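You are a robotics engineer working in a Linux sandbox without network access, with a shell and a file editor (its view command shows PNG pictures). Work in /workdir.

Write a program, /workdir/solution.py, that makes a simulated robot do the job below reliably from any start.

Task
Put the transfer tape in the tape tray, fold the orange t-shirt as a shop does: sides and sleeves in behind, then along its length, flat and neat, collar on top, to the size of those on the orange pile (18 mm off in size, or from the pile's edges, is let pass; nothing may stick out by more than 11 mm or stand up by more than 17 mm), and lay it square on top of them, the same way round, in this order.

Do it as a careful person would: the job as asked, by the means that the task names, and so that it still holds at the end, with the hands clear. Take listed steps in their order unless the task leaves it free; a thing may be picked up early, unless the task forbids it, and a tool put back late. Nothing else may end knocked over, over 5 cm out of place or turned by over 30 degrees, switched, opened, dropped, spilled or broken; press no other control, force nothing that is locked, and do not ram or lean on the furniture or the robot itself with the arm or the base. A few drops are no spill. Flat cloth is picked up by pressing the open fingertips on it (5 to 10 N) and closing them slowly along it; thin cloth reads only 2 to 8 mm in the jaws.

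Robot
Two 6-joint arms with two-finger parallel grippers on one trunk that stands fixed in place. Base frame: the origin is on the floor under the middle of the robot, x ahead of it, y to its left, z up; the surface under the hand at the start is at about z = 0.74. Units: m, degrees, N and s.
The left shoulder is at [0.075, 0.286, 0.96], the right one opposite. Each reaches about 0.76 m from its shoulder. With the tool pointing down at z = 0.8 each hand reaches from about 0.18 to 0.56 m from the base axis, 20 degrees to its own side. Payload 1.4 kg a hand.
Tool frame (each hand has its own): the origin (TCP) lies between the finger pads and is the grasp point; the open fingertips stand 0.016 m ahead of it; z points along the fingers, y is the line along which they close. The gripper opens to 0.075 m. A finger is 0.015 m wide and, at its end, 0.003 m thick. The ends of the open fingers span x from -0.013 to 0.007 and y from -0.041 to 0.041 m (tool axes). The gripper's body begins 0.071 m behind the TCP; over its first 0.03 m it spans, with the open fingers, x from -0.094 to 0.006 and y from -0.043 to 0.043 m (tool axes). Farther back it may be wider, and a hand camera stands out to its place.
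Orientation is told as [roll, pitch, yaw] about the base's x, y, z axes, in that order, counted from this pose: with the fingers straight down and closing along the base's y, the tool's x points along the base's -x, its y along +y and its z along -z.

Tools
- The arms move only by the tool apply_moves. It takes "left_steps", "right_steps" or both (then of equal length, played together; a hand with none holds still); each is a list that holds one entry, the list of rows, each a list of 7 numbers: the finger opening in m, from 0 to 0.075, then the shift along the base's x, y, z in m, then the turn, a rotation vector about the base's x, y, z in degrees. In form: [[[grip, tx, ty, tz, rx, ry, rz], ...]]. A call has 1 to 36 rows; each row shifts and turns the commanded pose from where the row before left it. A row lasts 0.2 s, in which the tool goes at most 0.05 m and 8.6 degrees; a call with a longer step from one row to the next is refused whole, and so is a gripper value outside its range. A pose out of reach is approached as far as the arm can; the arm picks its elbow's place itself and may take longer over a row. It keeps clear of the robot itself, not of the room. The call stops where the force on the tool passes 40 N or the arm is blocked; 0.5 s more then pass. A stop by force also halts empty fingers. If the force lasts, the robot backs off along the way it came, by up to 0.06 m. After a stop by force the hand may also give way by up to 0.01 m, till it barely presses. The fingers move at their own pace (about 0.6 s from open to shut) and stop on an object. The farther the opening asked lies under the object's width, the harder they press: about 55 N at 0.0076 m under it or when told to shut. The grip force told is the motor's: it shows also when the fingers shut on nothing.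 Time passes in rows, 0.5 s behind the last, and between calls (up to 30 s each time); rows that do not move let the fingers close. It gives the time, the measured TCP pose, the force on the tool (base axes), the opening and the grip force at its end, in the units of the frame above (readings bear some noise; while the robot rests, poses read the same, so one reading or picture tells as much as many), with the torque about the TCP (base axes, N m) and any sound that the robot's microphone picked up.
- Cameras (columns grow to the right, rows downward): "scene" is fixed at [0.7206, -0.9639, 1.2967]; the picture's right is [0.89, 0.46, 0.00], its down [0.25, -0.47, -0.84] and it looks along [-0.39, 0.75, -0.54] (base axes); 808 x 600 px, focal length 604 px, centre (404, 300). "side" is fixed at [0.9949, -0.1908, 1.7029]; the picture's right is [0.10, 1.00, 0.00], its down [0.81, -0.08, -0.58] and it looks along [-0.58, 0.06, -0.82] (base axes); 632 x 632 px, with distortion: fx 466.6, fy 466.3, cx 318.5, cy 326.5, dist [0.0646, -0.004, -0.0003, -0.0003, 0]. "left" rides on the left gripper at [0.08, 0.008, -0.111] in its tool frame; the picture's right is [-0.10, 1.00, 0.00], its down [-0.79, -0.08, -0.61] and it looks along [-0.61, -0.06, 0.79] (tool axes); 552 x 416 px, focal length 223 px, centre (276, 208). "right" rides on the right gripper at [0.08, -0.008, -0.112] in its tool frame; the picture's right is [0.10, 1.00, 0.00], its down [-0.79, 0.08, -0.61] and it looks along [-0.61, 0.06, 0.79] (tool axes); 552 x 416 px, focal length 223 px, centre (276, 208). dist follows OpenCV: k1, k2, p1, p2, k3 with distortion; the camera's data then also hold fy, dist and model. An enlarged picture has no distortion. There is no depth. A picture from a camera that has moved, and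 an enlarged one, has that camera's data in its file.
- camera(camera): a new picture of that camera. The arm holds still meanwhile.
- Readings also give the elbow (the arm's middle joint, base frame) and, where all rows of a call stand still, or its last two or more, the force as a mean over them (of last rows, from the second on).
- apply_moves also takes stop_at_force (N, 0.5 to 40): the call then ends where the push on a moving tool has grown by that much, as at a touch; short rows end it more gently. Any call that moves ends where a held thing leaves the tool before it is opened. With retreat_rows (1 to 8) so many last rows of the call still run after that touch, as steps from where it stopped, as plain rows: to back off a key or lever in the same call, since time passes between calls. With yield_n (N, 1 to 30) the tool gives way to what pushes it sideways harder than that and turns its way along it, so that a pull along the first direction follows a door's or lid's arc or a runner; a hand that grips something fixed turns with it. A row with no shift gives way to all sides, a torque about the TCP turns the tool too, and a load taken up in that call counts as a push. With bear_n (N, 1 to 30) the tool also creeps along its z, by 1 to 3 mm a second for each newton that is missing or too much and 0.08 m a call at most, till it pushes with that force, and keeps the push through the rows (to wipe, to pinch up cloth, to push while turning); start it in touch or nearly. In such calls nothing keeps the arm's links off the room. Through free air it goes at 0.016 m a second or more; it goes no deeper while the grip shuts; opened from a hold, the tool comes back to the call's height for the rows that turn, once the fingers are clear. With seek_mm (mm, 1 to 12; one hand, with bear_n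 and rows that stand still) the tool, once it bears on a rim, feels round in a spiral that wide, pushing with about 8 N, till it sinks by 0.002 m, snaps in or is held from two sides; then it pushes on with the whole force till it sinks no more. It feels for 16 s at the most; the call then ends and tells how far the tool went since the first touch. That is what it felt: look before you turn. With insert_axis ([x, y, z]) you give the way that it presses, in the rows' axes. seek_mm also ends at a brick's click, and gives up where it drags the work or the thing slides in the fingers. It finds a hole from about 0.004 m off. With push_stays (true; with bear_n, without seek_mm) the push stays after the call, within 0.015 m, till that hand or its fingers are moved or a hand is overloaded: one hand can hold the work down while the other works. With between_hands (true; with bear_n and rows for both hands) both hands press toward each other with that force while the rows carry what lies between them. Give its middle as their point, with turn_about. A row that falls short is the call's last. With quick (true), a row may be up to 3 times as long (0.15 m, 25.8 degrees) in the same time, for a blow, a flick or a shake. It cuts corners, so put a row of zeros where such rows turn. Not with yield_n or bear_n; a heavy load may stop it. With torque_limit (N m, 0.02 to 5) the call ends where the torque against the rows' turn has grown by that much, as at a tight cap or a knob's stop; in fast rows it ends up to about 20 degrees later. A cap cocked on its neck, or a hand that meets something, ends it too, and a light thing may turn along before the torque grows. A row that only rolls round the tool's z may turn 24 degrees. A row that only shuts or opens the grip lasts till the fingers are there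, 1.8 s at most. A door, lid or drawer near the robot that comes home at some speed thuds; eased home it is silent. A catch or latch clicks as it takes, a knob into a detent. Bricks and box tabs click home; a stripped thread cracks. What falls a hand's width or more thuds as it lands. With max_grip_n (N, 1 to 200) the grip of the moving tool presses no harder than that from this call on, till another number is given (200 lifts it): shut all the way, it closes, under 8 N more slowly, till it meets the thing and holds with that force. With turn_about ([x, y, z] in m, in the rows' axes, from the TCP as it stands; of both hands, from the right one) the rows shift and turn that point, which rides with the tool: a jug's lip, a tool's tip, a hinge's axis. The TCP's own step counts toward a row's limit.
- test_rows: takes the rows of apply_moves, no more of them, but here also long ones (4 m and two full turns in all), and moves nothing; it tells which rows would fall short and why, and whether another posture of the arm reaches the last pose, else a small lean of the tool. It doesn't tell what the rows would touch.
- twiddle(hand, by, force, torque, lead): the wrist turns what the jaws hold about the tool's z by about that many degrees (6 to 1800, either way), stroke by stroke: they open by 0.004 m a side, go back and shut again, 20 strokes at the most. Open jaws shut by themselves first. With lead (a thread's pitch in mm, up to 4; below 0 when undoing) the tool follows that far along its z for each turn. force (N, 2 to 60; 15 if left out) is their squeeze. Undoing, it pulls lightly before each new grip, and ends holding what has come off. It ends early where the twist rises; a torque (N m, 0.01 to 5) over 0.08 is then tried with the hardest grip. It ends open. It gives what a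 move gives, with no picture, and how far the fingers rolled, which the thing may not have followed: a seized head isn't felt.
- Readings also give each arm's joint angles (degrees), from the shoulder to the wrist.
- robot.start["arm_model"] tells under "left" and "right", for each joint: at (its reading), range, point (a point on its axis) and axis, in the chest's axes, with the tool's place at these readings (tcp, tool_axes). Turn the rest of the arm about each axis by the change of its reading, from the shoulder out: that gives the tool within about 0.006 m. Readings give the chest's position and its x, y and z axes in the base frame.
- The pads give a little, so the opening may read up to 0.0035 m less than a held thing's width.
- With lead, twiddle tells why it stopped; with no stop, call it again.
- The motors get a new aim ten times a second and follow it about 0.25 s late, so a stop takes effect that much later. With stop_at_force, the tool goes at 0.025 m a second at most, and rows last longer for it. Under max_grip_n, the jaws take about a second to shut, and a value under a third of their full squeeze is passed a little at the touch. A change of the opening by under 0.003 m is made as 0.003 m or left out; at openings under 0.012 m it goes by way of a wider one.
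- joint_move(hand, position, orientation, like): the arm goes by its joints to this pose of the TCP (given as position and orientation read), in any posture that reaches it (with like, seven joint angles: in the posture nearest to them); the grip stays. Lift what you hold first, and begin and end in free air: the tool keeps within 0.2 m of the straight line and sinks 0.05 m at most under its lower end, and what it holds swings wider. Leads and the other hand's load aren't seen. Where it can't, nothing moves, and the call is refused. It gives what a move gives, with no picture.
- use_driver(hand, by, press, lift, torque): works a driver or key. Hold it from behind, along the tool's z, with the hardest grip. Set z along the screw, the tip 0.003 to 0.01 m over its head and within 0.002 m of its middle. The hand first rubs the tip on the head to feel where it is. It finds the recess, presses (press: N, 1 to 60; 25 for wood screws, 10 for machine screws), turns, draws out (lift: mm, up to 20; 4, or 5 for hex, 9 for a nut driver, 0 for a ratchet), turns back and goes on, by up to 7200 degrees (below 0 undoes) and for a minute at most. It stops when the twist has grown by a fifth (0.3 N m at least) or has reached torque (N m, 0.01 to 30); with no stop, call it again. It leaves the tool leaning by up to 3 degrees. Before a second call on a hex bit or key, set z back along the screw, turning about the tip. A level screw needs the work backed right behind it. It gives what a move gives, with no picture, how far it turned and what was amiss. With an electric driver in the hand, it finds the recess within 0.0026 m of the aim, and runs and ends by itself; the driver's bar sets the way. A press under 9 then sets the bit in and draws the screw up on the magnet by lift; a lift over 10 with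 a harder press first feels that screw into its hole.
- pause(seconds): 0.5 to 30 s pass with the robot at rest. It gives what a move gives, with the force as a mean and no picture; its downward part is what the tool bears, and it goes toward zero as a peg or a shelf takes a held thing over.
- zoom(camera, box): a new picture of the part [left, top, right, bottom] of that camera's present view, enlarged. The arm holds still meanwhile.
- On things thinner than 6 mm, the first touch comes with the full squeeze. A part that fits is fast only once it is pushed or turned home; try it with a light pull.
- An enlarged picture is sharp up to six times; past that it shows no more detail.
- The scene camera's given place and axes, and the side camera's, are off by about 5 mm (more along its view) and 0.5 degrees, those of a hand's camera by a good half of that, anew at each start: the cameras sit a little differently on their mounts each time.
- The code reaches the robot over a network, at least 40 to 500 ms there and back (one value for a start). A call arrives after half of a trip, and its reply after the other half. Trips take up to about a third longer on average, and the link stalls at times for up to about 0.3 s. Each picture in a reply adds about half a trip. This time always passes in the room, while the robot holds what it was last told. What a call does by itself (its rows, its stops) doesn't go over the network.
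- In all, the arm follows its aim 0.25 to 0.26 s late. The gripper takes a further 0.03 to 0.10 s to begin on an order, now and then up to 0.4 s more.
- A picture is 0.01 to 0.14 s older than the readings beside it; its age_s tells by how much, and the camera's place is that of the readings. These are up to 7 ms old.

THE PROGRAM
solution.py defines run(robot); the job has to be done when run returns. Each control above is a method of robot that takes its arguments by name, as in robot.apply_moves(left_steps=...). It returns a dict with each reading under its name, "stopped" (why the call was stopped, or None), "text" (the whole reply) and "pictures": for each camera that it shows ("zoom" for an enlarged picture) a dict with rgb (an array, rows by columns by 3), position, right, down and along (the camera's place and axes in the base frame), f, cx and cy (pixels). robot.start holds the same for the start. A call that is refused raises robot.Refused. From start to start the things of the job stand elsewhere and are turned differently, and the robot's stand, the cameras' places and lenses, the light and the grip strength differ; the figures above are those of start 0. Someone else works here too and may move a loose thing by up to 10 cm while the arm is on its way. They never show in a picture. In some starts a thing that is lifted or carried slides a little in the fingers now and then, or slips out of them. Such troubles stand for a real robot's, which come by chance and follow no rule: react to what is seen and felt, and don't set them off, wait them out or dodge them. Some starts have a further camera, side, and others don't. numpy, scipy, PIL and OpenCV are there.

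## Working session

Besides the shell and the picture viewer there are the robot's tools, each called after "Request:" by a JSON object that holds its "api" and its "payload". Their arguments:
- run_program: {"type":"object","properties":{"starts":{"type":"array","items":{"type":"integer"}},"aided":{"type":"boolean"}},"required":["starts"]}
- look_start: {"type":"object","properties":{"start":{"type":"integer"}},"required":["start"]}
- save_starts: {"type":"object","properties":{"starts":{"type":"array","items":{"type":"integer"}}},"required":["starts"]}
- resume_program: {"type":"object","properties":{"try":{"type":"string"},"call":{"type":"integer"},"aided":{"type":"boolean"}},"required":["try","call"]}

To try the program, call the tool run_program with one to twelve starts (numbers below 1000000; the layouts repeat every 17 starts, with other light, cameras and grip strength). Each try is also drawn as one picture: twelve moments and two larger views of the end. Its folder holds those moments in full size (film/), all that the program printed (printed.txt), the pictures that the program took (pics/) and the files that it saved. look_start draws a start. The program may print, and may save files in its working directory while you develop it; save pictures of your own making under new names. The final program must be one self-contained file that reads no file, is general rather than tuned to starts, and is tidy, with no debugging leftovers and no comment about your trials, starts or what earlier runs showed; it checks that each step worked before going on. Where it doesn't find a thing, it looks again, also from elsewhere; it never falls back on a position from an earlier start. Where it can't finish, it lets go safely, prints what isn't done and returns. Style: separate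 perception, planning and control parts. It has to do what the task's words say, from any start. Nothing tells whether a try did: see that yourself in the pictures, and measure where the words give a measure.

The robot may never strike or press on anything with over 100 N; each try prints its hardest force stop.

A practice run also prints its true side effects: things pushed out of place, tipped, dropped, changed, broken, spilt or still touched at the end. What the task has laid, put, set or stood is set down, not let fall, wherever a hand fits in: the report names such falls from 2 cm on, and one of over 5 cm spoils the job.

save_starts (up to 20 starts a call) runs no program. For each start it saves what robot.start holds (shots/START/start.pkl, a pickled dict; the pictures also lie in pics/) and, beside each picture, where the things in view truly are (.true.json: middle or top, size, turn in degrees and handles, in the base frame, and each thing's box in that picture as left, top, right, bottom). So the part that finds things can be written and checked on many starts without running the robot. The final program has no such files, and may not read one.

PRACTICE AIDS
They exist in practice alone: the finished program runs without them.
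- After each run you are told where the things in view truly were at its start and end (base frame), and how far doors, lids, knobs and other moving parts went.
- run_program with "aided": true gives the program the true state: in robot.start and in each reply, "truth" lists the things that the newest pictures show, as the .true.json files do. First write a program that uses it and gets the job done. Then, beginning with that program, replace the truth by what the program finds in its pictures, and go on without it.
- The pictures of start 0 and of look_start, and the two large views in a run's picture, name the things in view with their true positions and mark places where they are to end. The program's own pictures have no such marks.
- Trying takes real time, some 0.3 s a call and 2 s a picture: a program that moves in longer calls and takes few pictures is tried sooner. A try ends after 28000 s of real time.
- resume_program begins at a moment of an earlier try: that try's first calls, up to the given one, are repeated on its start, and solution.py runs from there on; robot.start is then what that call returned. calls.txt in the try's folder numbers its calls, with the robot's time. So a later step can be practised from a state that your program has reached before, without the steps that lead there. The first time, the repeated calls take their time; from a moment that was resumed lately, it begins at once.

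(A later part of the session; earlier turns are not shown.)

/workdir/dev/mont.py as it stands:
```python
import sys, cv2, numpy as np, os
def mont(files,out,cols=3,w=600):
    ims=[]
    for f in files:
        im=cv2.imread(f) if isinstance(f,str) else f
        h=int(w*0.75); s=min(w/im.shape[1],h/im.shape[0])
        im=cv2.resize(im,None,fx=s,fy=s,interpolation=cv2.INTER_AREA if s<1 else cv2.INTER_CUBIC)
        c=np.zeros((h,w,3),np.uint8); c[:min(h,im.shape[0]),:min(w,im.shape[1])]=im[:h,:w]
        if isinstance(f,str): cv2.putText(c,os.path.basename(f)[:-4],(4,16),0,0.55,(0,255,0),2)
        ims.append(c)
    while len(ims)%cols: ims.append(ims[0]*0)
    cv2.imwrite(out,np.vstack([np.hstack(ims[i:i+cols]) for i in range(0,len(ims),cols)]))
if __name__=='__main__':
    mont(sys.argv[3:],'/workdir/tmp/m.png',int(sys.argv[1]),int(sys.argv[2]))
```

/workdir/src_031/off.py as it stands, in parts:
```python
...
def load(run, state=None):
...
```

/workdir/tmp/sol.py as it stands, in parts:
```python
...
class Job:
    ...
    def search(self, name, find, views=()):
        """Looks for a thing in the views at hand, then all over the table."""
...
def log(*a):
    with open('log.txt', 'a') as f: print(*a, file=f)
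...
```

View /workdir/tmp/m.png

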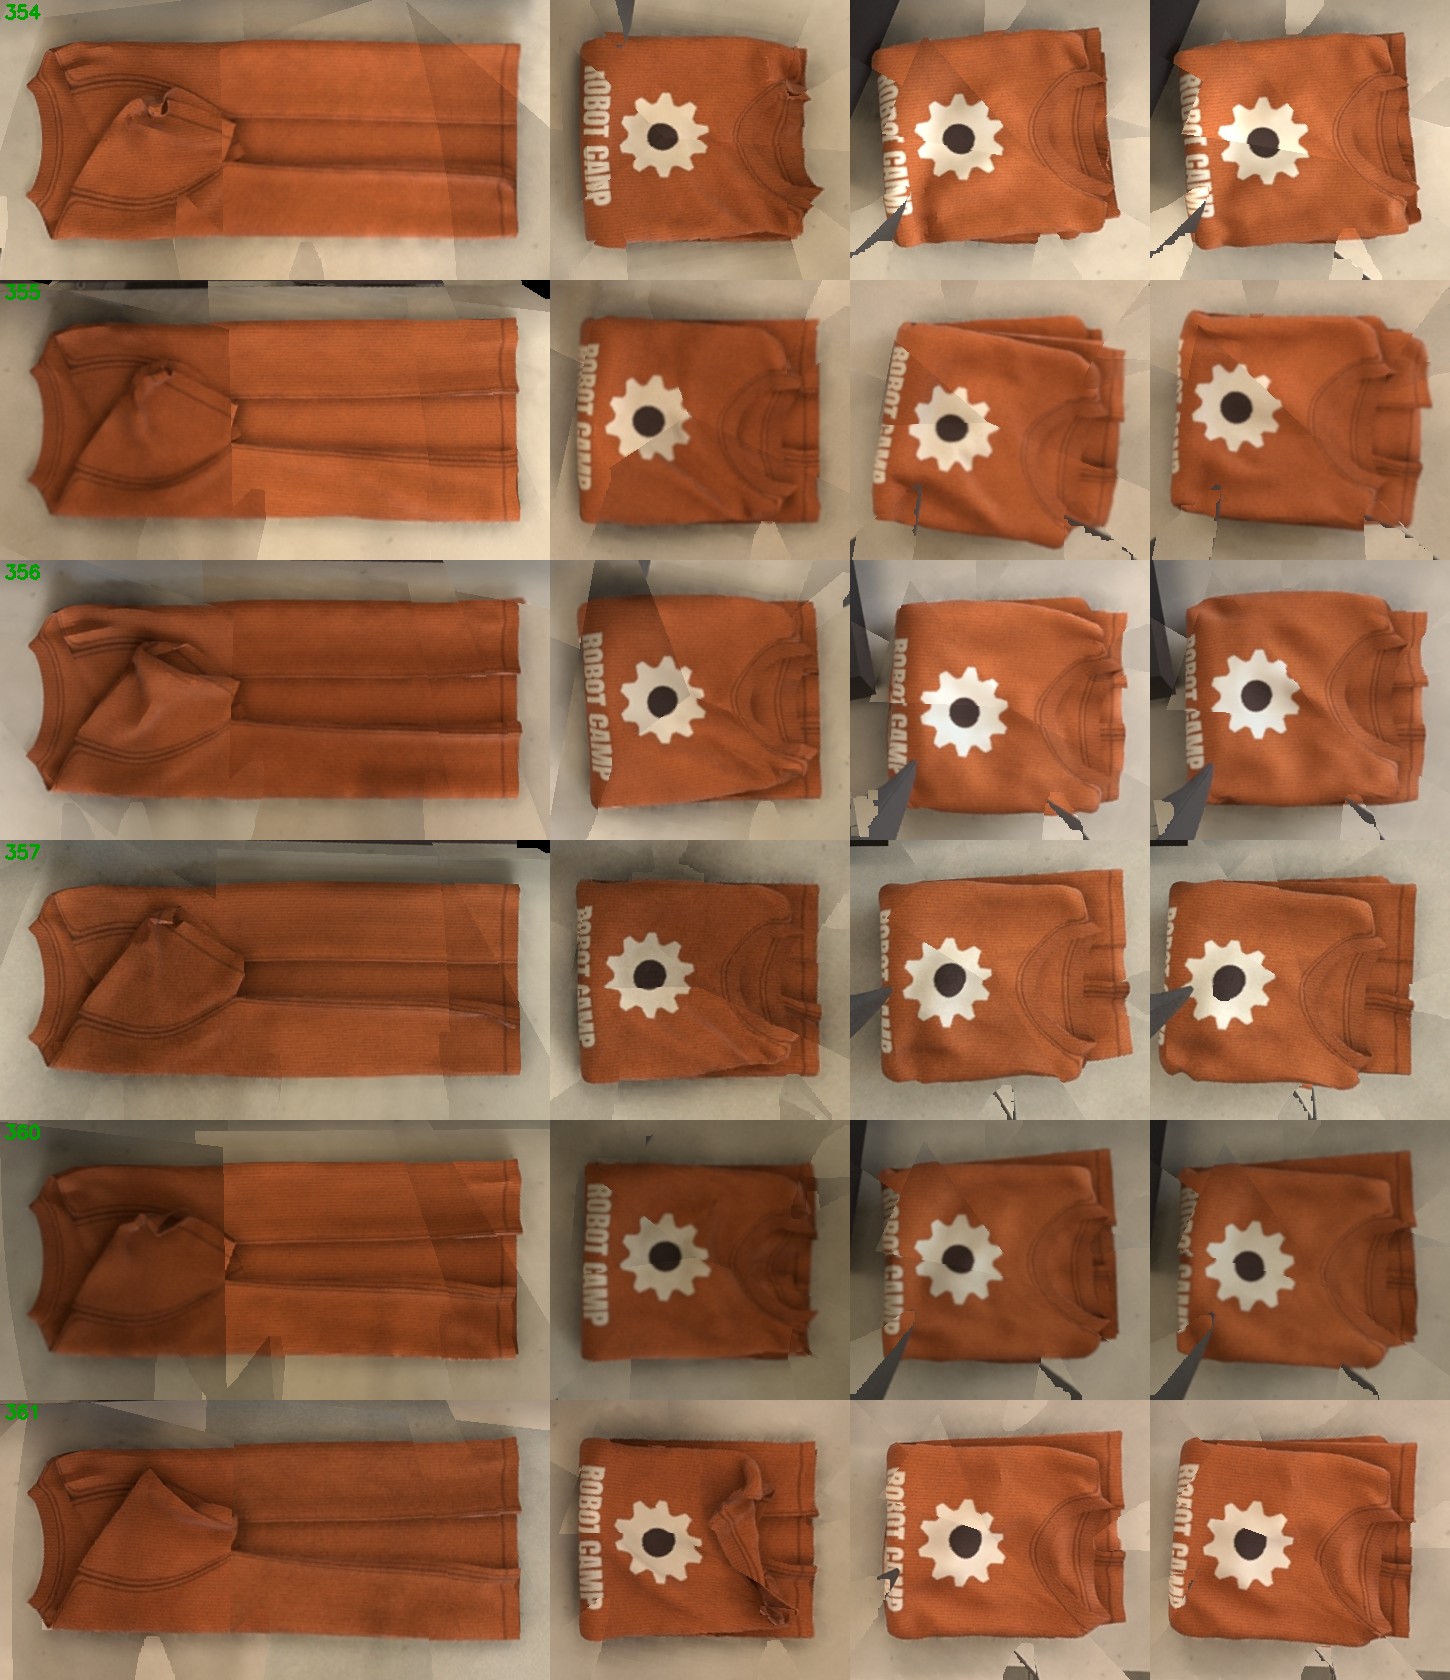

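View /workdir/runs/043_start351/film.png

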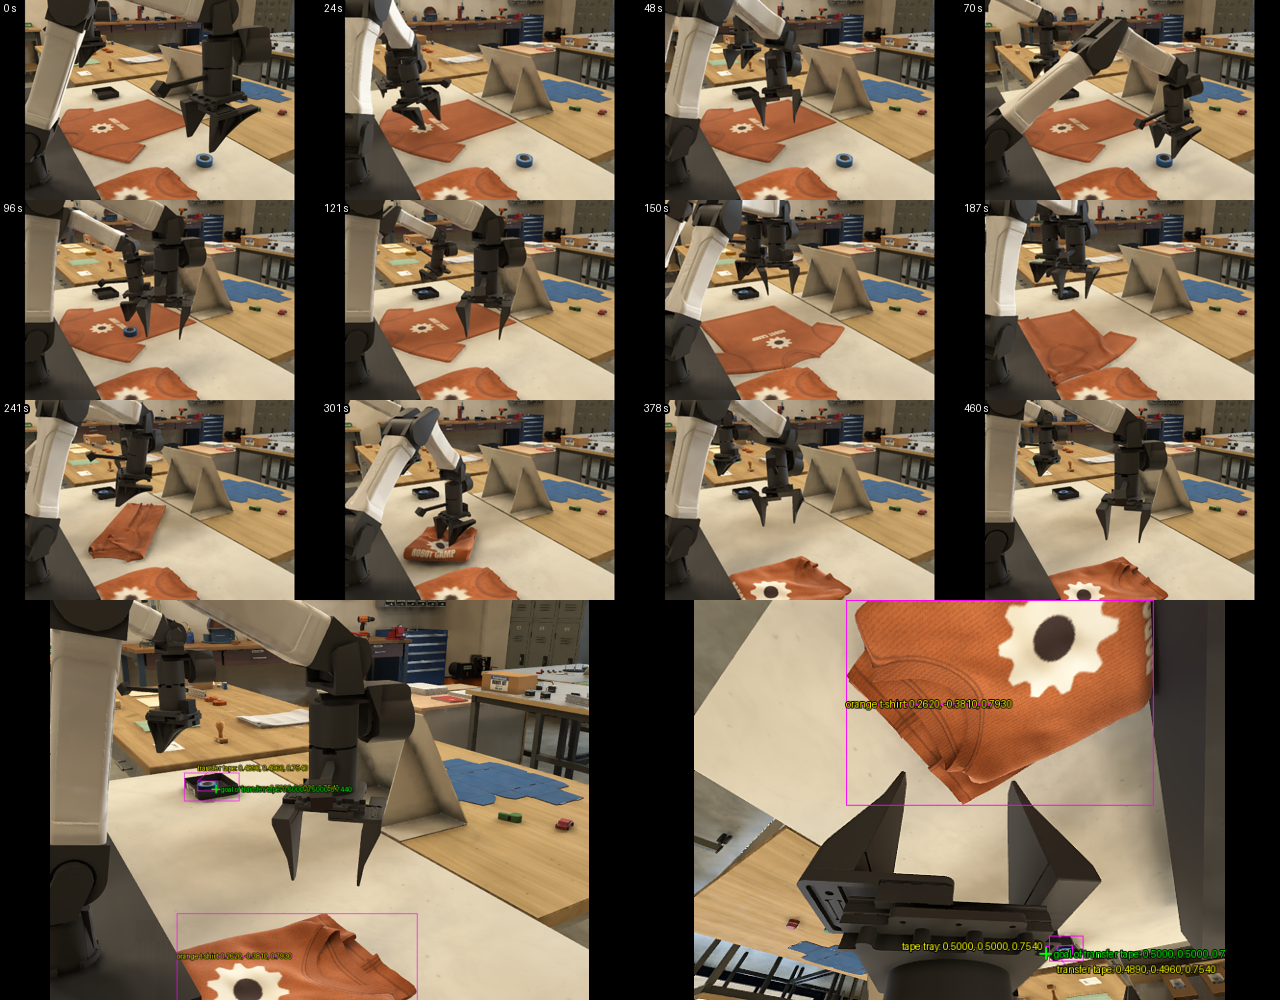

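```bash
cd /workdir; ls shots/11 shots/11/pics; python3 - <<'E'
import pickle,json,glob,numpy as np
for s in (8,9,11,14,0,3):
    f=sorted(glob.glob(f'shots/{s}/pics/*.true.json'))
    T={}
    for x in f:
        d=json.load(open(x))
        for t in (d if isinstance(d,list) else d.get('things',d.get('truth',[]))):
            if t['name'].startswith('folded') and 'centre' in t: T[t['name'],round(t['centre'][2],2)]=t
    for k,t in T.items():
        c=np.array(t['centre']); a=np.radians(t['yaw']+90); u=np.array([np.cos(a),np.sin(a)]); v=np.array([-u[1],u[0]])
        print(s,k,c,t['yaw'],[(c[:2]+i*0.122*u+j*0.1075*v).round(3).tolist() for i,j in((-1,-1),(-1,1))])
E
grep -n "TRUTH\|ONPILE" runs/043_start351/log.txt | tail -3; python3 dev/mont.py 2 700 runs/043_start351/z07_pile_scene.jpg runs/043_start351/s06_pat.jpg; ls -t tmp/*.png | head -2
```

```text
shots/11:
pics
start.pkl

shots/11/pics:
000_left.json
000_left.png
000_left.true.json
000_right.json
000_right.png
000_right.true.json
000_scene.json
000_scene.png
000_scene.true.json
000_side.json
000_side.png
000_side.true.json
8 ('folded orange t-shirt', 0.77) [ 0.322 -0.356  0.771] -84.0 [[0.212, -0.476], [0.189, -0.262]]
8 ('folded orange t-shirt', 0.75) [ 0.324 -0.36   0.75 ] -86.0 [[0.21, -0.476], [0.195, -0.261]]
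9 ('folded orange t-shirt', 0.77) [ 0.347 -0.329  0.771] -95.0 [[0.216, -0.425], [0.235, -0.211]]
9 ('folded orange t-shirt', 0.75) [ 0.344 -0.342  0.75 ] -98.0 [[0.208, -0.431], [0.238, -0.219]]
11 ('folded orange t-shirt', 0.77) [ 0.288 -0.376  0.771] -90.0 [[0.166, -0.484], [0.166, -0.268]]
11 ('folded orange t-shirt', 0.75) [ 0.285 -0.384  0.75 ] -92.0 [[0.159, -0.487], [0.167, -0.272]]
14 ('folded orange t-shirt', 0.77) [ 0.313 -0.324  0.771] -67.0 [[0.243, -0.471], [0.159, -0.273]]
14 ('folded orange t-shirt', 0.75) [ 0.315 -0.329  0.75 ] -70.0 [[0.237, -0.472], [0.164, -0.27]]
0 ('folded orange t-shirt', 0.77) [ 0.277 -0.566  0.771] -91.0 [[0.153, -0.671], [0.157, -0.456]]
0 ('folded orange t-shirt', 0.75) [ 0.275 -0.576  0.75 ] -94.0 [[0.146, -0.675], [0.161, -0.46]]
3 ('folded orange t-shirt', 0.77) [ 0.318 -0.399  0.771] -82.0 [[0.212, -0.522], [0.182, -0.31]]
3 ('folded orange t-shirt', 0.75) [ 0.32  -0.402  0.75 ] -85.0 [[0.208, -0.52], [0.189, -0.306]]
101:   ONPILE mid [7, 2] 7.6 ADCB [[-100, -119], [134, -77], [114, 118], [-120, 86]] neck [99, 2] 0.819 pile seen [-4, -2] 0.3
111:   ONPILE mid [-7, -2] 2.5 ADCB [[-129, -111], [114, -90], [111, 104], [-124, 89]] neck [81, -16] 0.82 pile seen [-4, -2] 0.3
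122:   ONPILE mid [-6, -1] 2.1 ADCB [[-129, -111], [114, -90], [111, 104], [-122, 92]] neck [81, -15] 0.819 pile seen [-4, -2] 0.3
tmp/m.png
tmp/m0.png
```

View /workdir/tmp/m.png

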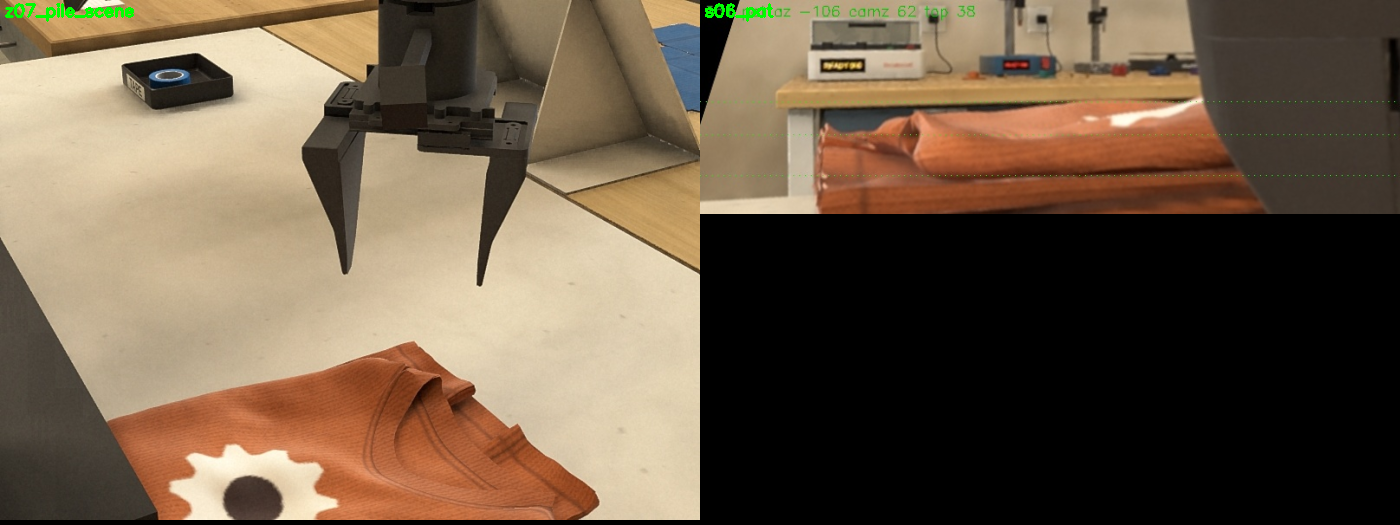

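View /workdir/shots/11/pics/000_side.png

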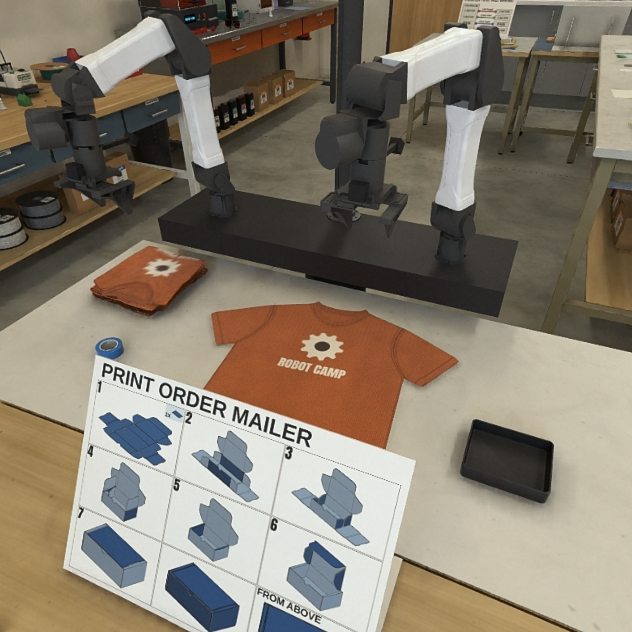

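```bash
cd /workdir; python3 - <<'E'
import cv2,numpy as np,json
a=cv2.imread('shots/11/pics/000_side.png')
def crop(im,x0,y0,x1,y1,s):
    c=cv2.resize(im[y0:y1,x0:x1],None,fx=s,fy=s,interpolation=cv2.INTER_CUBIC)
    c=np.clip(255*(c/255.)**0.55,0,255).astype(np.uint8)
    for x in range((x0//10+1)*10,x1,10): cv2.line(c,((x-x0)*s,0),((x-x0)*s,8),(0,255,0)); cv2.putText(c,str(x),((x-x0)*s-12,20),0,.35,(0,255,0))
    for y in range((y0//10+1)*10,y1,10): cv2.line(c,(0,(y-y0)*s),(8,(y-y0)*s),(0,255,0)); cv2.putText(c,str(y),(10,(y-y0)*s+4),0,.35,(0,255,0))
    return c
cv2.imwrite('tmp/m.png',np.hstack([crop(a,140,180,240,280,6),crop(a,440,225,540,325,6)]))
print(json.load(open('shots/11/pics/000_side.json')))
E
```

```text
{'position': [1.1093, 0.4281, 1.4306], 'right': [-0.4031, 0.9152, 0.0], 'down': [0.5528, 0.2435, -0.7969], 'along': [-0.7293, -0.3212, -0.6041], 'f': 505.7, 'cx': 318.5, 'cy': 326.5, 'fy': 505.3, 'dist': [0.0646, -0.004, -0.0003, -0.0003, 0], 'model': 'radial', 'age_s': 0.035}
```

View /workdir/tmp/m.png

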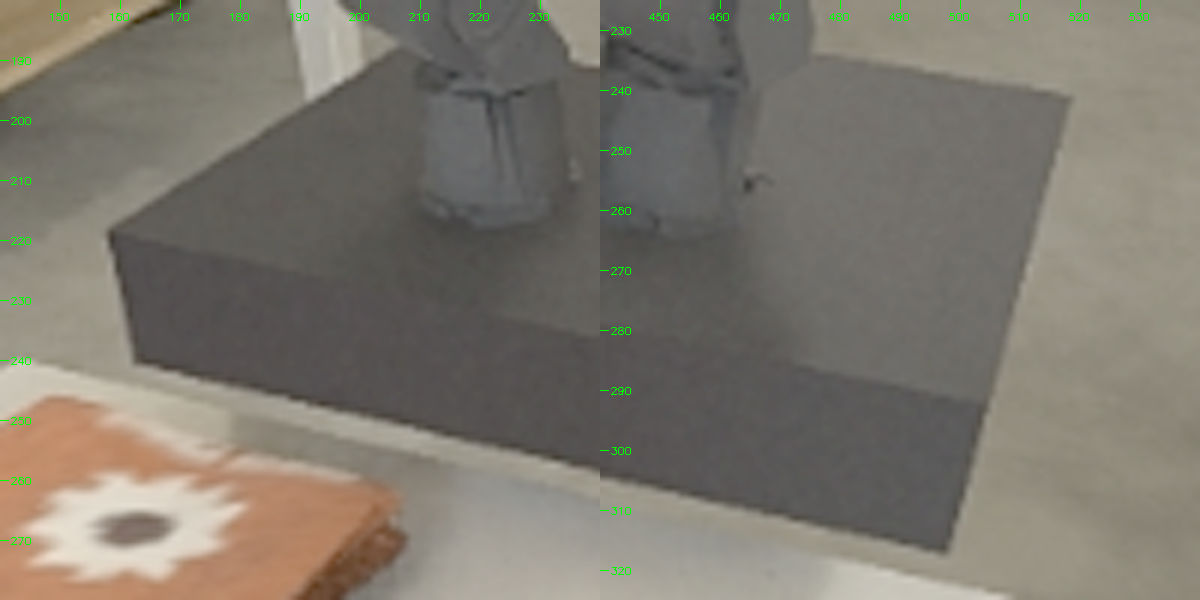

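```bash
cd /workdir; python3 - <<'E'
import cv2,numpy as np,json
from scipy.optimize import least_squares
c=json.load(open('shots/11/pics/000_side.json'))
R=np.array([c['right'],c['down'],c['along']]);K=np.array([[c['f'],0,c['cx']],[0,c['fy'],c['cy']],[0,0,1]])
def pr(P): return cv2.projectPoints((np.array(P)-c['position'])@R.T,np.zeros(3),np.zeros(3),K,np.array(c['dist'],float))[0][:,0]
obs=np.array([(158,218.7),(162.5,240.3),(504.5,292.3),(498,317),(518.7,241.3)])
def f(x):
    xf,xb,hy,zt,zb=x
    return (pr([[xf,-hy,zt],[xf,-hy,zb],[xf,hy,zt],[xf,hy,zb],[xb,hy,zt]])-obs).ravel()
r=least_squares(f,[.18,-.1,.44,.89,.8]);print(r.x,r.fun)
E
grep -n "on pile\|ONPILE" runs/043_start351/log.txt | head -3; for d in runs/*_start*; do s=${d##*start}; l=$((s%17)); if [ $l = 11 -o $l = 14 ]; then echo $d $l $(grep -c ONPILE $d/log.txt 2>/dev/null) $(grep -il "still touched" $d/* 2>/dev/null); fi; done | tail -12
```

```text
[ 0.18016486 -0.05662924  0.42424531  0.86945618  0.80877265] [ 0.03597146 -0.5383415   0.18779964 -0.43345817 -0.10445752  0.43636929
 -0.21801083  0.29145521  0.17532781  0.04979261]
88:   on pile misfit 4.9 grown -0.6
89:on pile [-2.9  9.5 18.2]
90:   ONPILE mid [-3, 9] 8.3 ADCB [[-111, -113], [123, -66], [100, 126], [-126, 89]] neck [84, 11] 0.821 pile seen [-4, -2] 0.3
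runs/028_start320 14 0
runs/031_start334 11 0
runs/033_start337 14 2
runs/036_start337 14 0
runs/037_start337 14 0
runs/038_start337 14 0
runs/039_start337 14 0
runs/040_start337 14 0
runs/041_start337 14 0
runs/042_start337 14 0
runs/043_start351 11 4
runs/043_start354 14 3
```

```bash
cd /workdir; ls runs/043_*/s*_end.jpg; python3 dev/mont.py 2 720 runs/043_*/s*_end.jpg
```

```text
runs/043_start348/s04_end.jpg
runs/043_start349/s11_end.jpg
runs/043_start350/s05_end.jpg
runs/043_start351/s05_end.jpg
runs/043_start352/s04_end.jpg
runs/043_start353/s03_end.jpg
runs/043_start354/s04_end.jpg
runs/043_start355/s08_end.jpg
runs/043_start356/s04_end.jpg
runs/043_start357/s04_end.jpg
runs/043_start360/s06_end.jpg
runs/043_start361/s04_end.jpg
```

View /workdir/tmp/m.png

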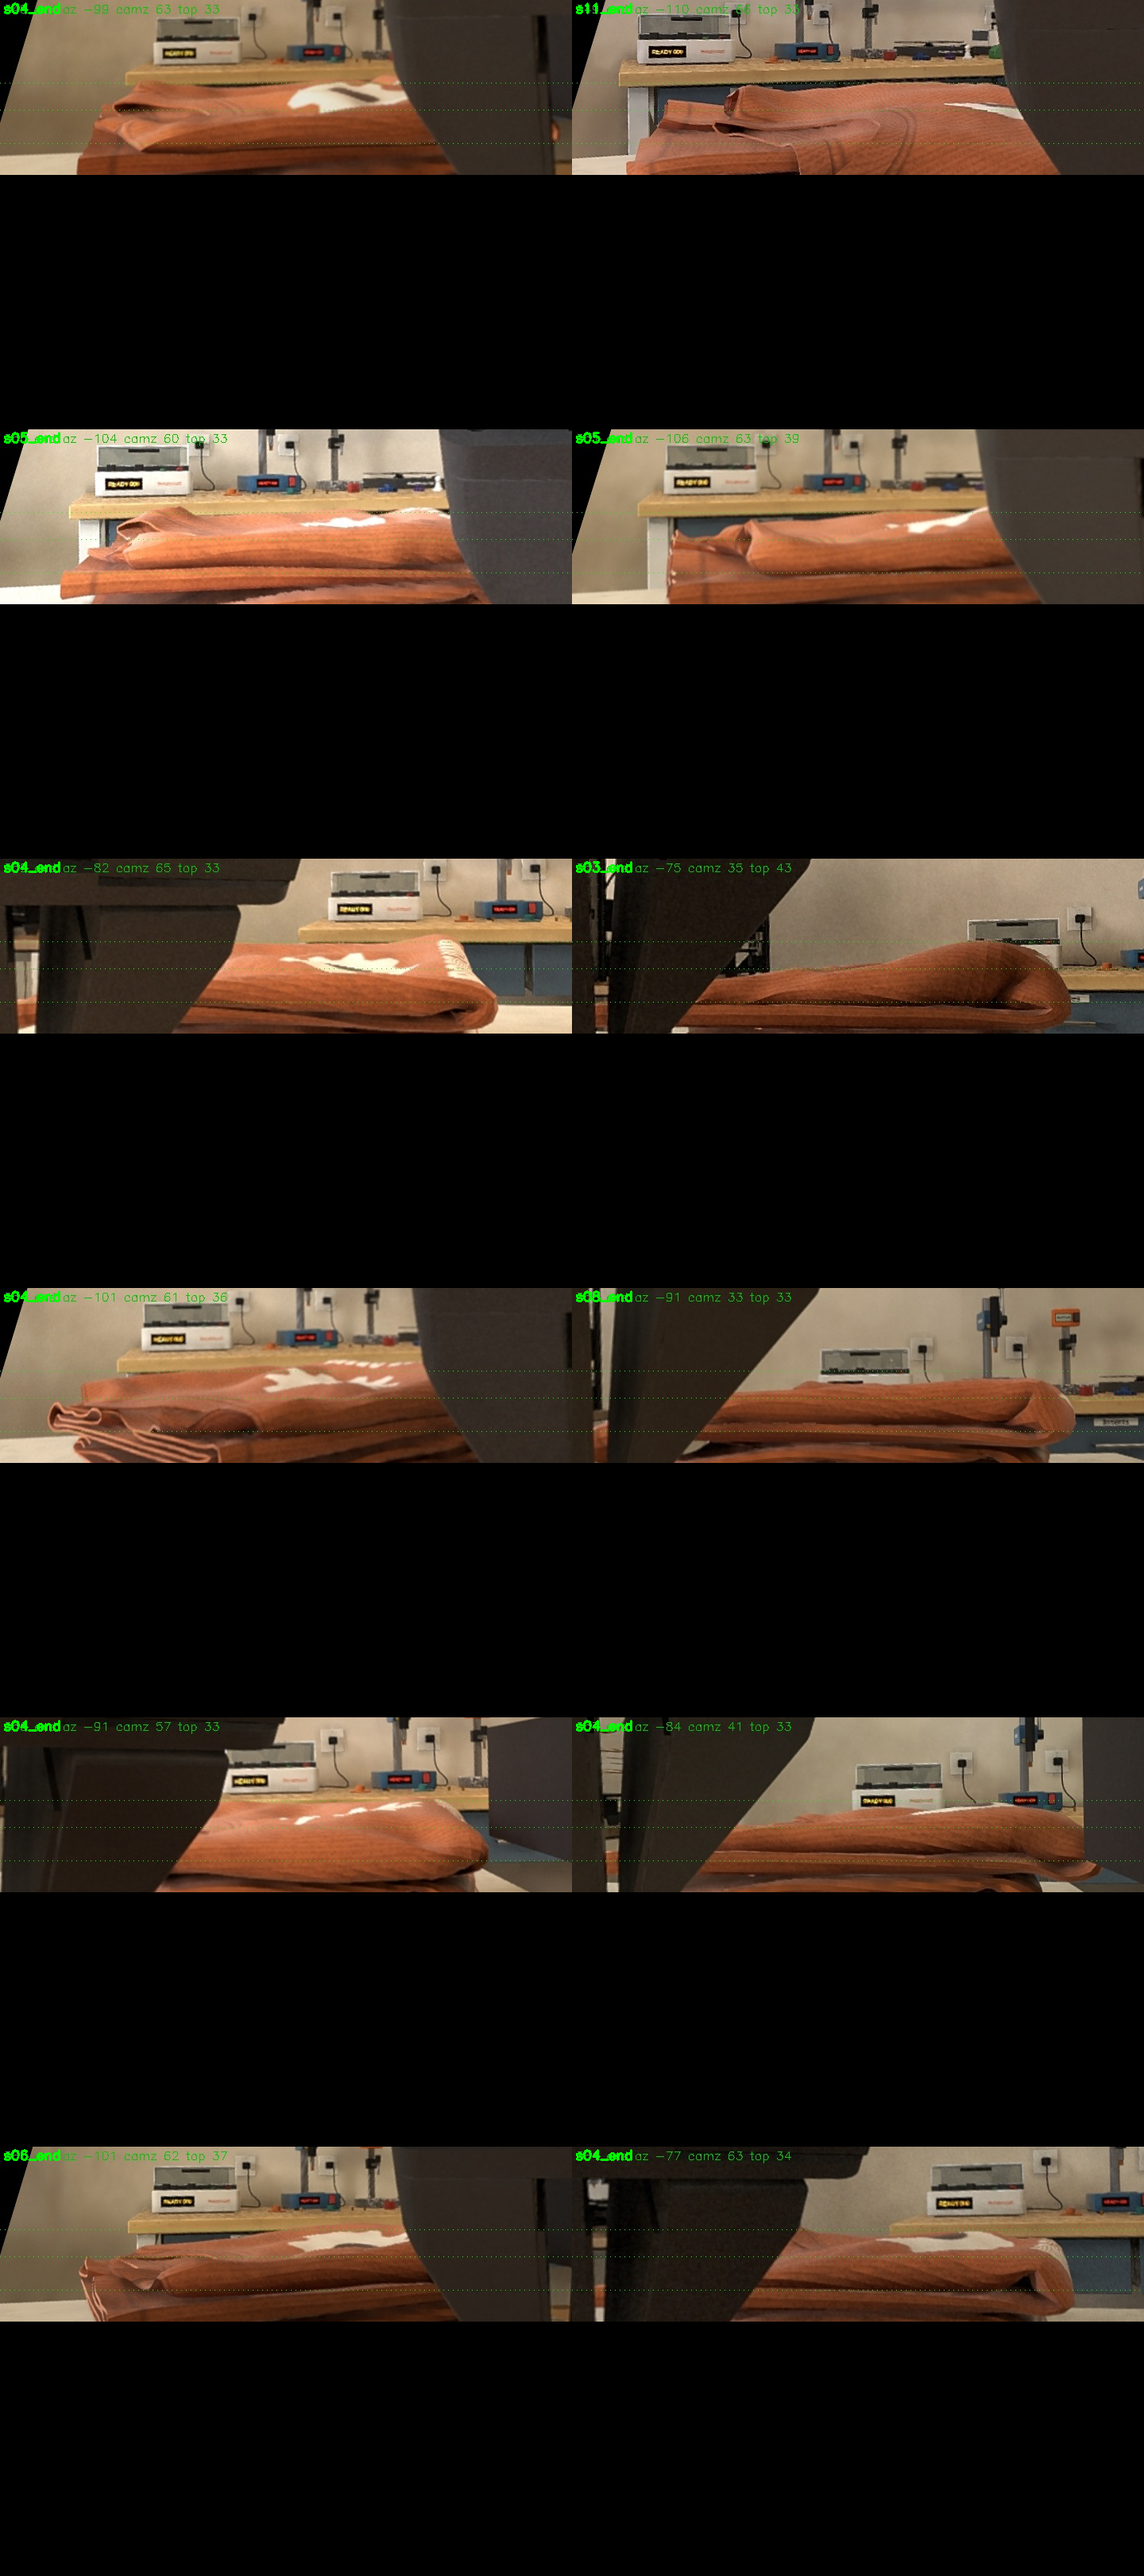

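```bash
cd /workdir; cat > tmp/dr.py <<'E'
import re,glob,sys,numpy as np
num=lambda s:[float(x) for x in re.findall(r'-?\d+\.?\d*(?:e-?\d+)?',s)]
for run in sys.argv[1:]:
  for d in sorted(glob.glob(f'runs/{run}_start*')):
    try: L=open(d+'/log.txt').read().split('\n')
    except: continue
    pile=[num(l) for l in L if l.startswith('pile')]; pk=[num(l) for l in L if l.startswith('packet')]
    on=[num(l.split('ADCB')[0]) for l in L if 'ONPILE' in l]; seen=[num(l) for l in L if l.startswith('on pile')]
    if not on: continue
    p=pile[-1]; k=pk[-1]; a=np.radians(p[3]); R=np.array([[np.cos(a),np.sin(a)],[-np.sin(a),np.cos(a)]])
    i=max(i for i,l in enumerate(L) if 'trailer' in l) if any('trailer' in l for l in L) else None
    s=int(d.split('start')[1])
    extra=[l.strip() for l in L[i:i+12] if re.search('plan|lift|carried',l)] if i else ''
    print(s,s%17,'pile %.2f %.2f %.0f'%(p[0],p[1],p[3]),'pk',(1000*R@(np.array(k[:2])-p[:2])).round(),'%.1f'%(k[3]-p[3]),'sz',k[5:7],L[i].strip() if i else '','->',on[0],'seen',seen[0][:2],round(seen[0][2]/140*57.3,1))
    if '-v' in sys.argv: print('     ',extra)
E
python3 tmp/dr.py 043 -v; python3 tmp/dr.py 033 031; ls runs | cut -c1-3 | uniq -c | tail -18
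```

```text
348 8 pile 0.32 -0.36 7 pk [150. 356.] 45.6 sz [0.243, 0.2097] trailer 37.1 -> [1.0, -4.0, 0.5] seen [1.7, -7.2] -0.6
      ['plan 0.01 [1. 1. 0.]', 'lift [-0.4  3.4 12.9] [0.0067]', 'carried [1.5 0.4 0.3] [0.0067]', 'carried [ 1.9 -3.5  3.6] [0.0065]']
349 9 pile 0.34 -0.33 -5 pk [152. 361.] 47.0 sz [0.2392, 0.2006] trailer 34.4 -> [0.0, -10.0, -2.4] seen [3.6, -10.6] -4.3
      ['plan 0.02 [0. 8. 0.]', 'lift [ 1.3  5.6 12.6] [0.0062]', 'carried [-1.3 -4.8 -2. ] [0.006]', 'carried [4.2 0.2 2.9] [0.0052]']
350 10 pile 0.29 -0.45 -4 pk [148. 364.] 47.5 sz [0.2405, 0.2133] trailer 38.1 -> [2.0, -9.0, -3.4] seen [1.6, -4.3] -2.2
      ['plan 0.00 [1. 0. 0.]', 'lift [-2.2  2.7 13.5] [0.0071]', 'carried [-0.9  0.2 -0.8] [0.0071]', 'carried [ 4.  -4.6  4.3] [0.0069]']
351 11 pile 0.28 -0.38 0 pk [142. 358.] 44.1 sz [0.2418, 0.2293] trailer 41.5 -> [-3.0, 9.0, 8.3] seen [-2.9, 9.5] 7.4
      ['plan 0.02 [4. 0. 0.]', 'lift [ 0.3  2.5 14.3] [0.0045]', 'carried [-0.9 -1.2 -0.4] [0.0043]', 'carried [ 0.5 -1.1  3.5] [0.0043]']
352 12 pile 0.41 -0.48 -0 pk [132. 361.] 46.1 sz [0.234, 0.2193] trailer 37.7 -> [7.0, 2.0, -0.8] seen [10.3, -5.4] -1.0
      ['plan 0.01 [ 3. 11.  0.]', 'lift [ 1.9  3.9 13.6] [0.007]', 'carried [-3.6  0.   1.7] [0.007]', 'carried [14.  -1.1  7.4] [0.007]']
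353 13 pile 0.40 -0.52 3 pk [149. 364.] 45.6 sz [0.2456, 0.2001] trailer 35.4 -> [-4.0, -2.0, 1.5] seen [1.0, -1.1] 2.1
      ['plan 0.01 [ 4. 10.  0.]', 'lift [-3.1  1.7 12. ] [0.0065]', 'carried [ 0.5 -2.7  4.8] [0.0065]', 'carried [5.5 2.9 0.4] [0.0062]']
354 14 pile 0.31 -0.33 23 pk [157. 355.] 42.6 sz [0.2434, 0.2225] trailer 42.7 -> [-1.0, 4.0, 6.5] seen [-3.0, 7.1] 2.3
      ['plan 0.00 [0. 0. 0.]', 'lift [-2.7  2.2 14. ] [0.007]', 'carried [ 0.9 -2.2 -0.1] [0.007]', 'carried [2.4 1.  4.7] [0.007]']
355 15 pile 0.40 -0.49 -12 pk [ 71. 363.] 46.7 sz [0.2476, 0.2156] trailer 35.1 -> [5.0, -12.0, -5.8] seen [2.5, -15.1] -6.6
      ['plan 0.01 [ 4. 11.  0.]', 'lift [ 0.3  4.9 11.1] [0.0076]', 'carried [-0.8 -1.3  4.9] [0.0076]', 'carried [ 8.9 -4.5  0.6] [0.0072]']
356 16 pile 0.28 -0.46 -10 pk [143. 364.] 51.0 sz [0.2444, 0.2189] trailer 39.3 -> [10.0, -9.0, -0.2] seen [9.8, -10.5] -3.6
      ['plan 0.01 [3. 0. 0.]', 'lift [ 0.1  4.  13.3] [0.0051]', 'carried [-0.   1.5 -3.4] [0.0051]', 'carried [ 4.1 -4.   6.9] [0.0051]']
357 0 pile 0.27 -0.57 -1 pk [151. 366.] 46.1 sz [0.2481, 0.2079] trailer 38.3 -> [3.0, 6.0, 3.2] seen [9.6, 5.6] 5.2
      ['plan 0.00 [0. 0. 0.]', 'lift [-2.2  2.7 13.4] [0.005]', 'carried [ 2.3 -0.7  2.5] [0.005]', 'carried [ 1.3 -1.2  3.6] [0.005]']
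360 3 pile 0.31 -0.40 8 pk [149. 360.] 45.1 sz [0.2392, 0.2053] trailer 37.7 -> [-2.0, 4.0, 4.8] seen [0.4, 2.9] 3.8
      ['plan 0.00 [0. 0. 0.]', 'lift [-0.8  3.2 14.2] [0.0068]', 'carried [-0.1  0.2  0.3] [0.0065]', 'carried [ 3.6 -2.1  4.6] [0.0065]']
361 4 pile 0.35 -0.54 2 pk [142. 365.] 45.2 sz [0.2417, 0.2043] trailer 37.7 -> [4.0, 4.0, 2.0] seen [9.7, 4.2] 3.1
      ['plan 0.00 [2. 3. 0.]', 'lift [-0.3  2.5 12.8] [0.0051]', 'carried [-0.9 -1.   2.5] [0.0051]', 'carried [5.9 2.4 3. ] [0.0051]']
337 14 pile 0.31 -0.33 23 pk [153. 365.] 45.6 sz [0.2244, 0.2116]  -> [2.0, -1.0, 3.0] seen [6.9, -0.9] -0.7
338 15 pile 0.40 -0.49 -12 pk [ 68. 362.] 48.6 sz [0.2382, 0.2199]  -> [5.0, -2.0, 1.6] seen [7.9, -1.4] -1.0
339 16 pile 0.28 -0.46 -10 pk [142. 365.] 49.2 sz [0.2424, 0.2274]  -> [-9.0, 3.0, 4.8] seen [-6.2, 2.8] 1.6
340 0 pile 0.27 -0.57 -1 pk [156. 363.] 44.5 sz [0.2403, 0.2193]  -> [-8.0, 5.0, 3.0] seen [-1.6, 4.5] 1.1
341 1 pile 0.31 -0.51 -10 pk [149. 365.] 45.5 sz [0.2428, 0.2229]  -> [-9.0, 9.0, 5.6] seen [-9.0, 9.5] 4.6
342 2 pile 0.33 -0.54 -9 pk [142. 363.] 49.3 sz [0.2519, 0.2161]  -> [-15.0, 19.0, 8.1] seen [-10.2, 14.0] 7.5
345 5 pile 0.31 -0.41 13 pk [152. 365.] 40.6 sz [0.2506, 0.2239]  -> [-21.0, 9.0, 4.6] seen [-14.0, 7.8] 3.8
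346 6 pile 0.38 -0.54 21 pk [153. 363.] 41.6 sz [0.2389, 0.2058]  -> [-3.0, 4.0, 3.7] seen [-0.9, 2.7] 1.4
347 7 pile 0.32 -0.55 7 pk [151. 362.] 45.3 sz [0.2425, 0.224]  -> [-10.0, 1.0, 5.2] seen [-9.6, 8.8] 3.4
324 1 pile 0.31 -0.51 -10 pk [141. 364.] 50.7 sz [0.2418, 0.2248]  -> [12.0, -15.0, -6.5] seen [4.0, -20.7] -8.8
327 4 pile 0.35 -0.54 2 pk [145. 367.] 46.6 sz [0.2303, 0.1948]  -> [-10.0, -6.0, 4.6] seen [1.1, -7.6] 2.8
331 8 pile 0.32 -0.36 7 pk [150. 354.] 47.6 sz [0.2365, 0.2196]  -> [16.0, -11.0, -5.0] seen [9.9, -12.6] -7.7
332 9 pile 0.34 -0.33 -4 pk [146. 365.] 52.1 sz [0.2531, 0.1893]  -> [-13.0, -21.0, -5.1] seen [3.1, -29.9] -7.9
333 10 pile 0.29 -0.45 -4 pk [149. 365.] 48.6 sz [0.2389, 0.2043]  -> [5.0, -1.0, -3.9] seen [6.4, -4.4] -3.2
335 12 pile 0.41 -0.48 -0 pk [140. 365.] 48.8 sz [0.2402, 0.2125]  -> [1.0, 12.0, 4.4] seen [2.3, 3.8] 3.9
      1 026
     12 027
     12 028
      1 029
      1 030
     12 031
      1 032
     12 033
      1 034
      1 035
      1 036
      1 037
      1 038
      1 039
      1 040
      1 041
      1 042
     12 043
```

```bash
cd /workdir; grep -n -A20 "def drag(self, packet, deeper" runs/033_start338/solution.py; grep -n "^TRAILER" runs/033_start338/solution.py; head -1 runs/033_start33[789]/log.txt; grep -n -A12 "def drag(self, packet, attempt" runs/033_start338/solution.py; grep -A2 "^packet" runs/043_start3{51,54,55,49}/log.txt | grep -v "^--" | cut -c1-330
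```

```text
958:    def drag(self, packet, deeper, count=16):
959-        """Tows the folded shirt by the right end of its fold up onto the pile, so that it ends in line with it."""
960-        grip, top = corners_of(packet.shape)[0] + [0.005 + deeper, 0.016 + deeper], self.pile.top
961-        first = toward(packet.frame.heading + TRAILER_ANGLE)
962-        last = toward(self.pile.frame.heading + V['final'])
963-        start, end = packet.frame.at(*grip) + TRAILER * first, self.pile.frame.at(*grip + [V['early'], 0]) + TRAILER * last
964-        way = length(end - start)
965-        knots = np.array([start, start - 0.3 * way * first, end + 0.45 * way * last, end])
966-        t = np.linspace(0, 1, count)[:, None]
967-        axle = np.hstack([(1 - t) ** 3, 3 * t * (1 - t) ** 2, 3 * t ** 2 * (1 - t), t ** 3]) @ knots
968-        ahead = unit(np.hstack([(1 - t) ** 2, 2 * t * (1 - t), t ** 2]) @ np.diff(knots, axis=0))
969-        tips = axle + TRAILER * ahead
970-        gone = np.r_[0, np.cumsum(length(np.diff(tips, axis=0)))]
971-        tips[:, 2] = np.interp(gone, [0, 0.07, gone[-1] - 0.08, gone[-1]], [CLOTH, top + V['top'], top + V['top'], top + 0.018])
972-        yaws = heading_of(-ahead) - TRAILER_ANGLE - 90
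973-        return self.eased({'right': [(tip, tool(yaw)) for tip, yaw in zip(tips, yaws)]}, level=[0])
974-
975-    def misplacement(self, frame):
976-        """How a shirt in this frame lies off the pile: along, across, and turned (as the way of a corner)."""
977-        turned = np.radians(wrap(frame.heading - self.pile.frame.heading))
978-        return np.r_[self.pile.frame.local(frame.origin), CORNER_RADIUS * turned]
716:TRAILER, TRAILER_ANGLE, TRAILER_ANGLE_ON_PILE = 0.2, 38, 45
==> runs/033_start337/log.txt <==
{'less': 0.005, 'taper': 0.005, 'settle': 1, 'spsi': 0, 'depth': 0.02, 'inset': 0.018, 'slack': 0.003, 'short': 0.03, 'top': 0.06, 'final': 45, 'early': 0, 'tugin': 0, 'spread': 0.006, 'fopen': 0.03}

==> runs/033_start338/log.txt <==
{'less': 0.005, 'taper': 0.005, 'settle': 0, 'spsi': 20, 'depth': 0.02, 'inset': 0.018, 'slack': 0.003, 'short': 0.03, 'top': 0.06, 'final': 45, 'early': 0, 'tugin': 0, 'spread': 0.006, 'fopen': 0.03}

==> runs/033_start339/log.txt <==
{'less': 0.005, 'taper': 0.005, 'settle': 1, 'spsi': 20, 'depth': 0.02, 'inset': 0.018, 'slack': 0.003, 'short': 0.03, 'top': 0.06, 'final': 45, 'early': 0, 'tugin': 0, 'spread': 0.006, 'fopen': 0.038}
1449:    def drag(self, packet, attempt):
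1450-        self.check_pile()
1451-        paths = self.planner.drag(packet, DEEPER * attempt)
1452-        self.take(packet, paths, 0.05, THICK_PINCH, attempt)
1453-        self.hands.carry(step_of(paths, slice(10)), 0.09)  # DEV
1454-        snap('drag', self.planner.pile.frame.at(0.08, 0.1), 0.4, ('scene',))  # DEV
1455-        paths = step_of(paths, slice(9, None))  # DEV
1456-        self.hands.carry(paths, 0.09)
1457-        self.hands.settle(step_of(paths, -1))
1458-        self.hands.release(['right'], 0.03)
1459-
1460-    def tug(self, paths, inward):
1461-        """Pinches a corner from outside, with the inner finger all but at rest, and pulls it."""
runs/043_start351/log.txt:packet [ 0.3692 -0.0657  0.742 ] 53.27813151602646 turned 3.2977477471433687 [0.2418 0.2264 0.765 ]
runs/043_start351/log.txt-   TRUTH  {'corners': [[113, -97, 2], [118, 100, 10], [-112, 106, 13], [-109, -91, 22]], 'own_corners': [[116, 28, 18], [110, -32, 15], [-32, 19, 16], [-58, -29, 13]], 'neck': [[89, -7, 6]]} 0.786
runs/043_start351/log.txt-   plan 0.00 [0. 2. 0.]
runs/043_start351/log.txt:packet [ 0.4232 -0.0191  0.742 ] 44.36284863454836 turned -0.9451674399735452 [0.2418 0.2293 0.765 ]
runs/043_start351/log.txt-   TRUTH  {'corners': [[123, -99, 2], [118, 100, 11], [-111, 95, 13], [-93, -108, 43]], 'own_corners': [[118, 27, 18], [116, -34, 15], [-27, 13, 16], [-51, -38, 13]], 'neck': [[95, -9, 6]]} 0.786
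runs/043_start351/log.txt-slid to [ 0.415  -0.0244  0.742 ] 45.3080160745219 off [-0.0136 -0.0017  0.    ] -0.9451674399735452
runs/043_start354/log.txt:packet [0.3657 0.0207 0.742 ] 49.7946979404355 turned -0.029737294634443856 [0.2405 0.2227 0.765 ]
runs/043_start354/log.txt-   TRUTH  {'corners': [[112, -102, 3], [110, 92, 12], [-110, 101, 15], [-112, -101, 12]], 'own_corners': [[109, 13, 12], [105, -37, 18], [-10, 36, 9], [0, -52, 14]], 'neck': [[102, -4, 6]]} 0.78
runs/043_start354/log.txt-   plan 0.00 [0. 0. 0.]
runs/043_start354/log.txt:packet [0.315  0.0624 0.742 ] 65.7438391733109 turned -2.40874281121134 [0.2434 0.2225 0.765 ]
runs/043_start354/log.txt-   TRUTH  {'corners': [[117, -102, 3], [112, 94, 12], [-109, 96, 14], [-106, -106, 12]], 'own_corners': [[112, 15, 13], [111, -34, 14], [-7, 34, 9], [5, -53, 14]], 'neck': [[104, 2, 6]]} 0.78
runs/043_start354/log.txt-slid to [0.2863 0.0659 0.742 ] 68.15258198452224 off [ 0.0034 -0.0025  0.    ] -2.40874281121134
runs/043_start355/log.txt:packet [ 0.3619 -0.0989  0.742 ] 51.4534913346254 turned -0.5047775703488782 [0.2461 0.2178 0.765 ]
runs/043_start355/log.txt-   TRUTH  {'corners': [[120, -103, 8], [116, 103, 12], [-121, 96, 10], [-118, -97, 20]], 'own_corners': [[118, 28, 18], [119, -42, 13], [-40, 27, 15], [-10, -58, 13]], 'neck': [[83, -19, 6]]} 0.781
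runs/043_start355/log.txt-   plan 0.01 [1. 7. 0.]
runs/043_start355/log.txt:packet [ 0.5411 -0.1454  0.742 ] 34.929133908791584 turned 1.6651858413197829 [0.2476 0.2156 0.765 ]
runs/043_start355/log.txt-   TRUTH  {'corners': [[123, -100, 8], [115, 104, 12], [-120, 97, 10], [-118, -96, 20]], 'own_corners': [[117, 28, 18], [120, -41, 13], [-39, 26, 15], [-10, -57, 13]], 'neck': [[83, -19, 6]]} 0.779
runs/043_start355/log.txt-slid to [ 0.5284 -0.1931  0.742 ] 33.2639480674718 off [-0.0025  0.0031  0.    ] 1.6651858413197829
runs/043_start349/log.txt:packet [ 0.3464 -0.0253  0.742 ] 52.24074407053001 turned 1.809308412259675 [0.2416 0.2111 0.765 ]
runs/043_start349/log.txt-   TRUTH  {'corners': [[116, -97, 6], [118, 96, 2], [-119, 98, 12], [-116, -95, 17]], 'own_corners': [[120, 16, 12], [111, -33, 18], [-6, 55, 9], [-1, -62, 13]], 'neck': [[99, -2, 6]]} 0.778
runs/043_start349/log.txt-   plan 0.02 [ 2. 24.  1.]
runs/043_start349/log.txt:packet [0.5275 0.0164 0.742 ] 41.99046890716792 turned 2.0065863982692633 [0.2392 0.2006 0.765 ]
runs/043_start349/log.txt-   TRUTH  {'corners': [[118, -96, 6], [115, 98, 2], [-121, 96, 12], [-116, -97, 16]], 'own_corners': [[118, 17, 11], [110, -32, 18], [-8, 55, 9], [-1, -63, 14]], 'neck': [[99, -2, 6]]} 0.777
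runs/043_start349/log.txt-slid to [0.5391 0.0085 0.742 ] 39.98388250889866 off [-0.0022  0.0011  0.    ] 2.0065863982692633
```

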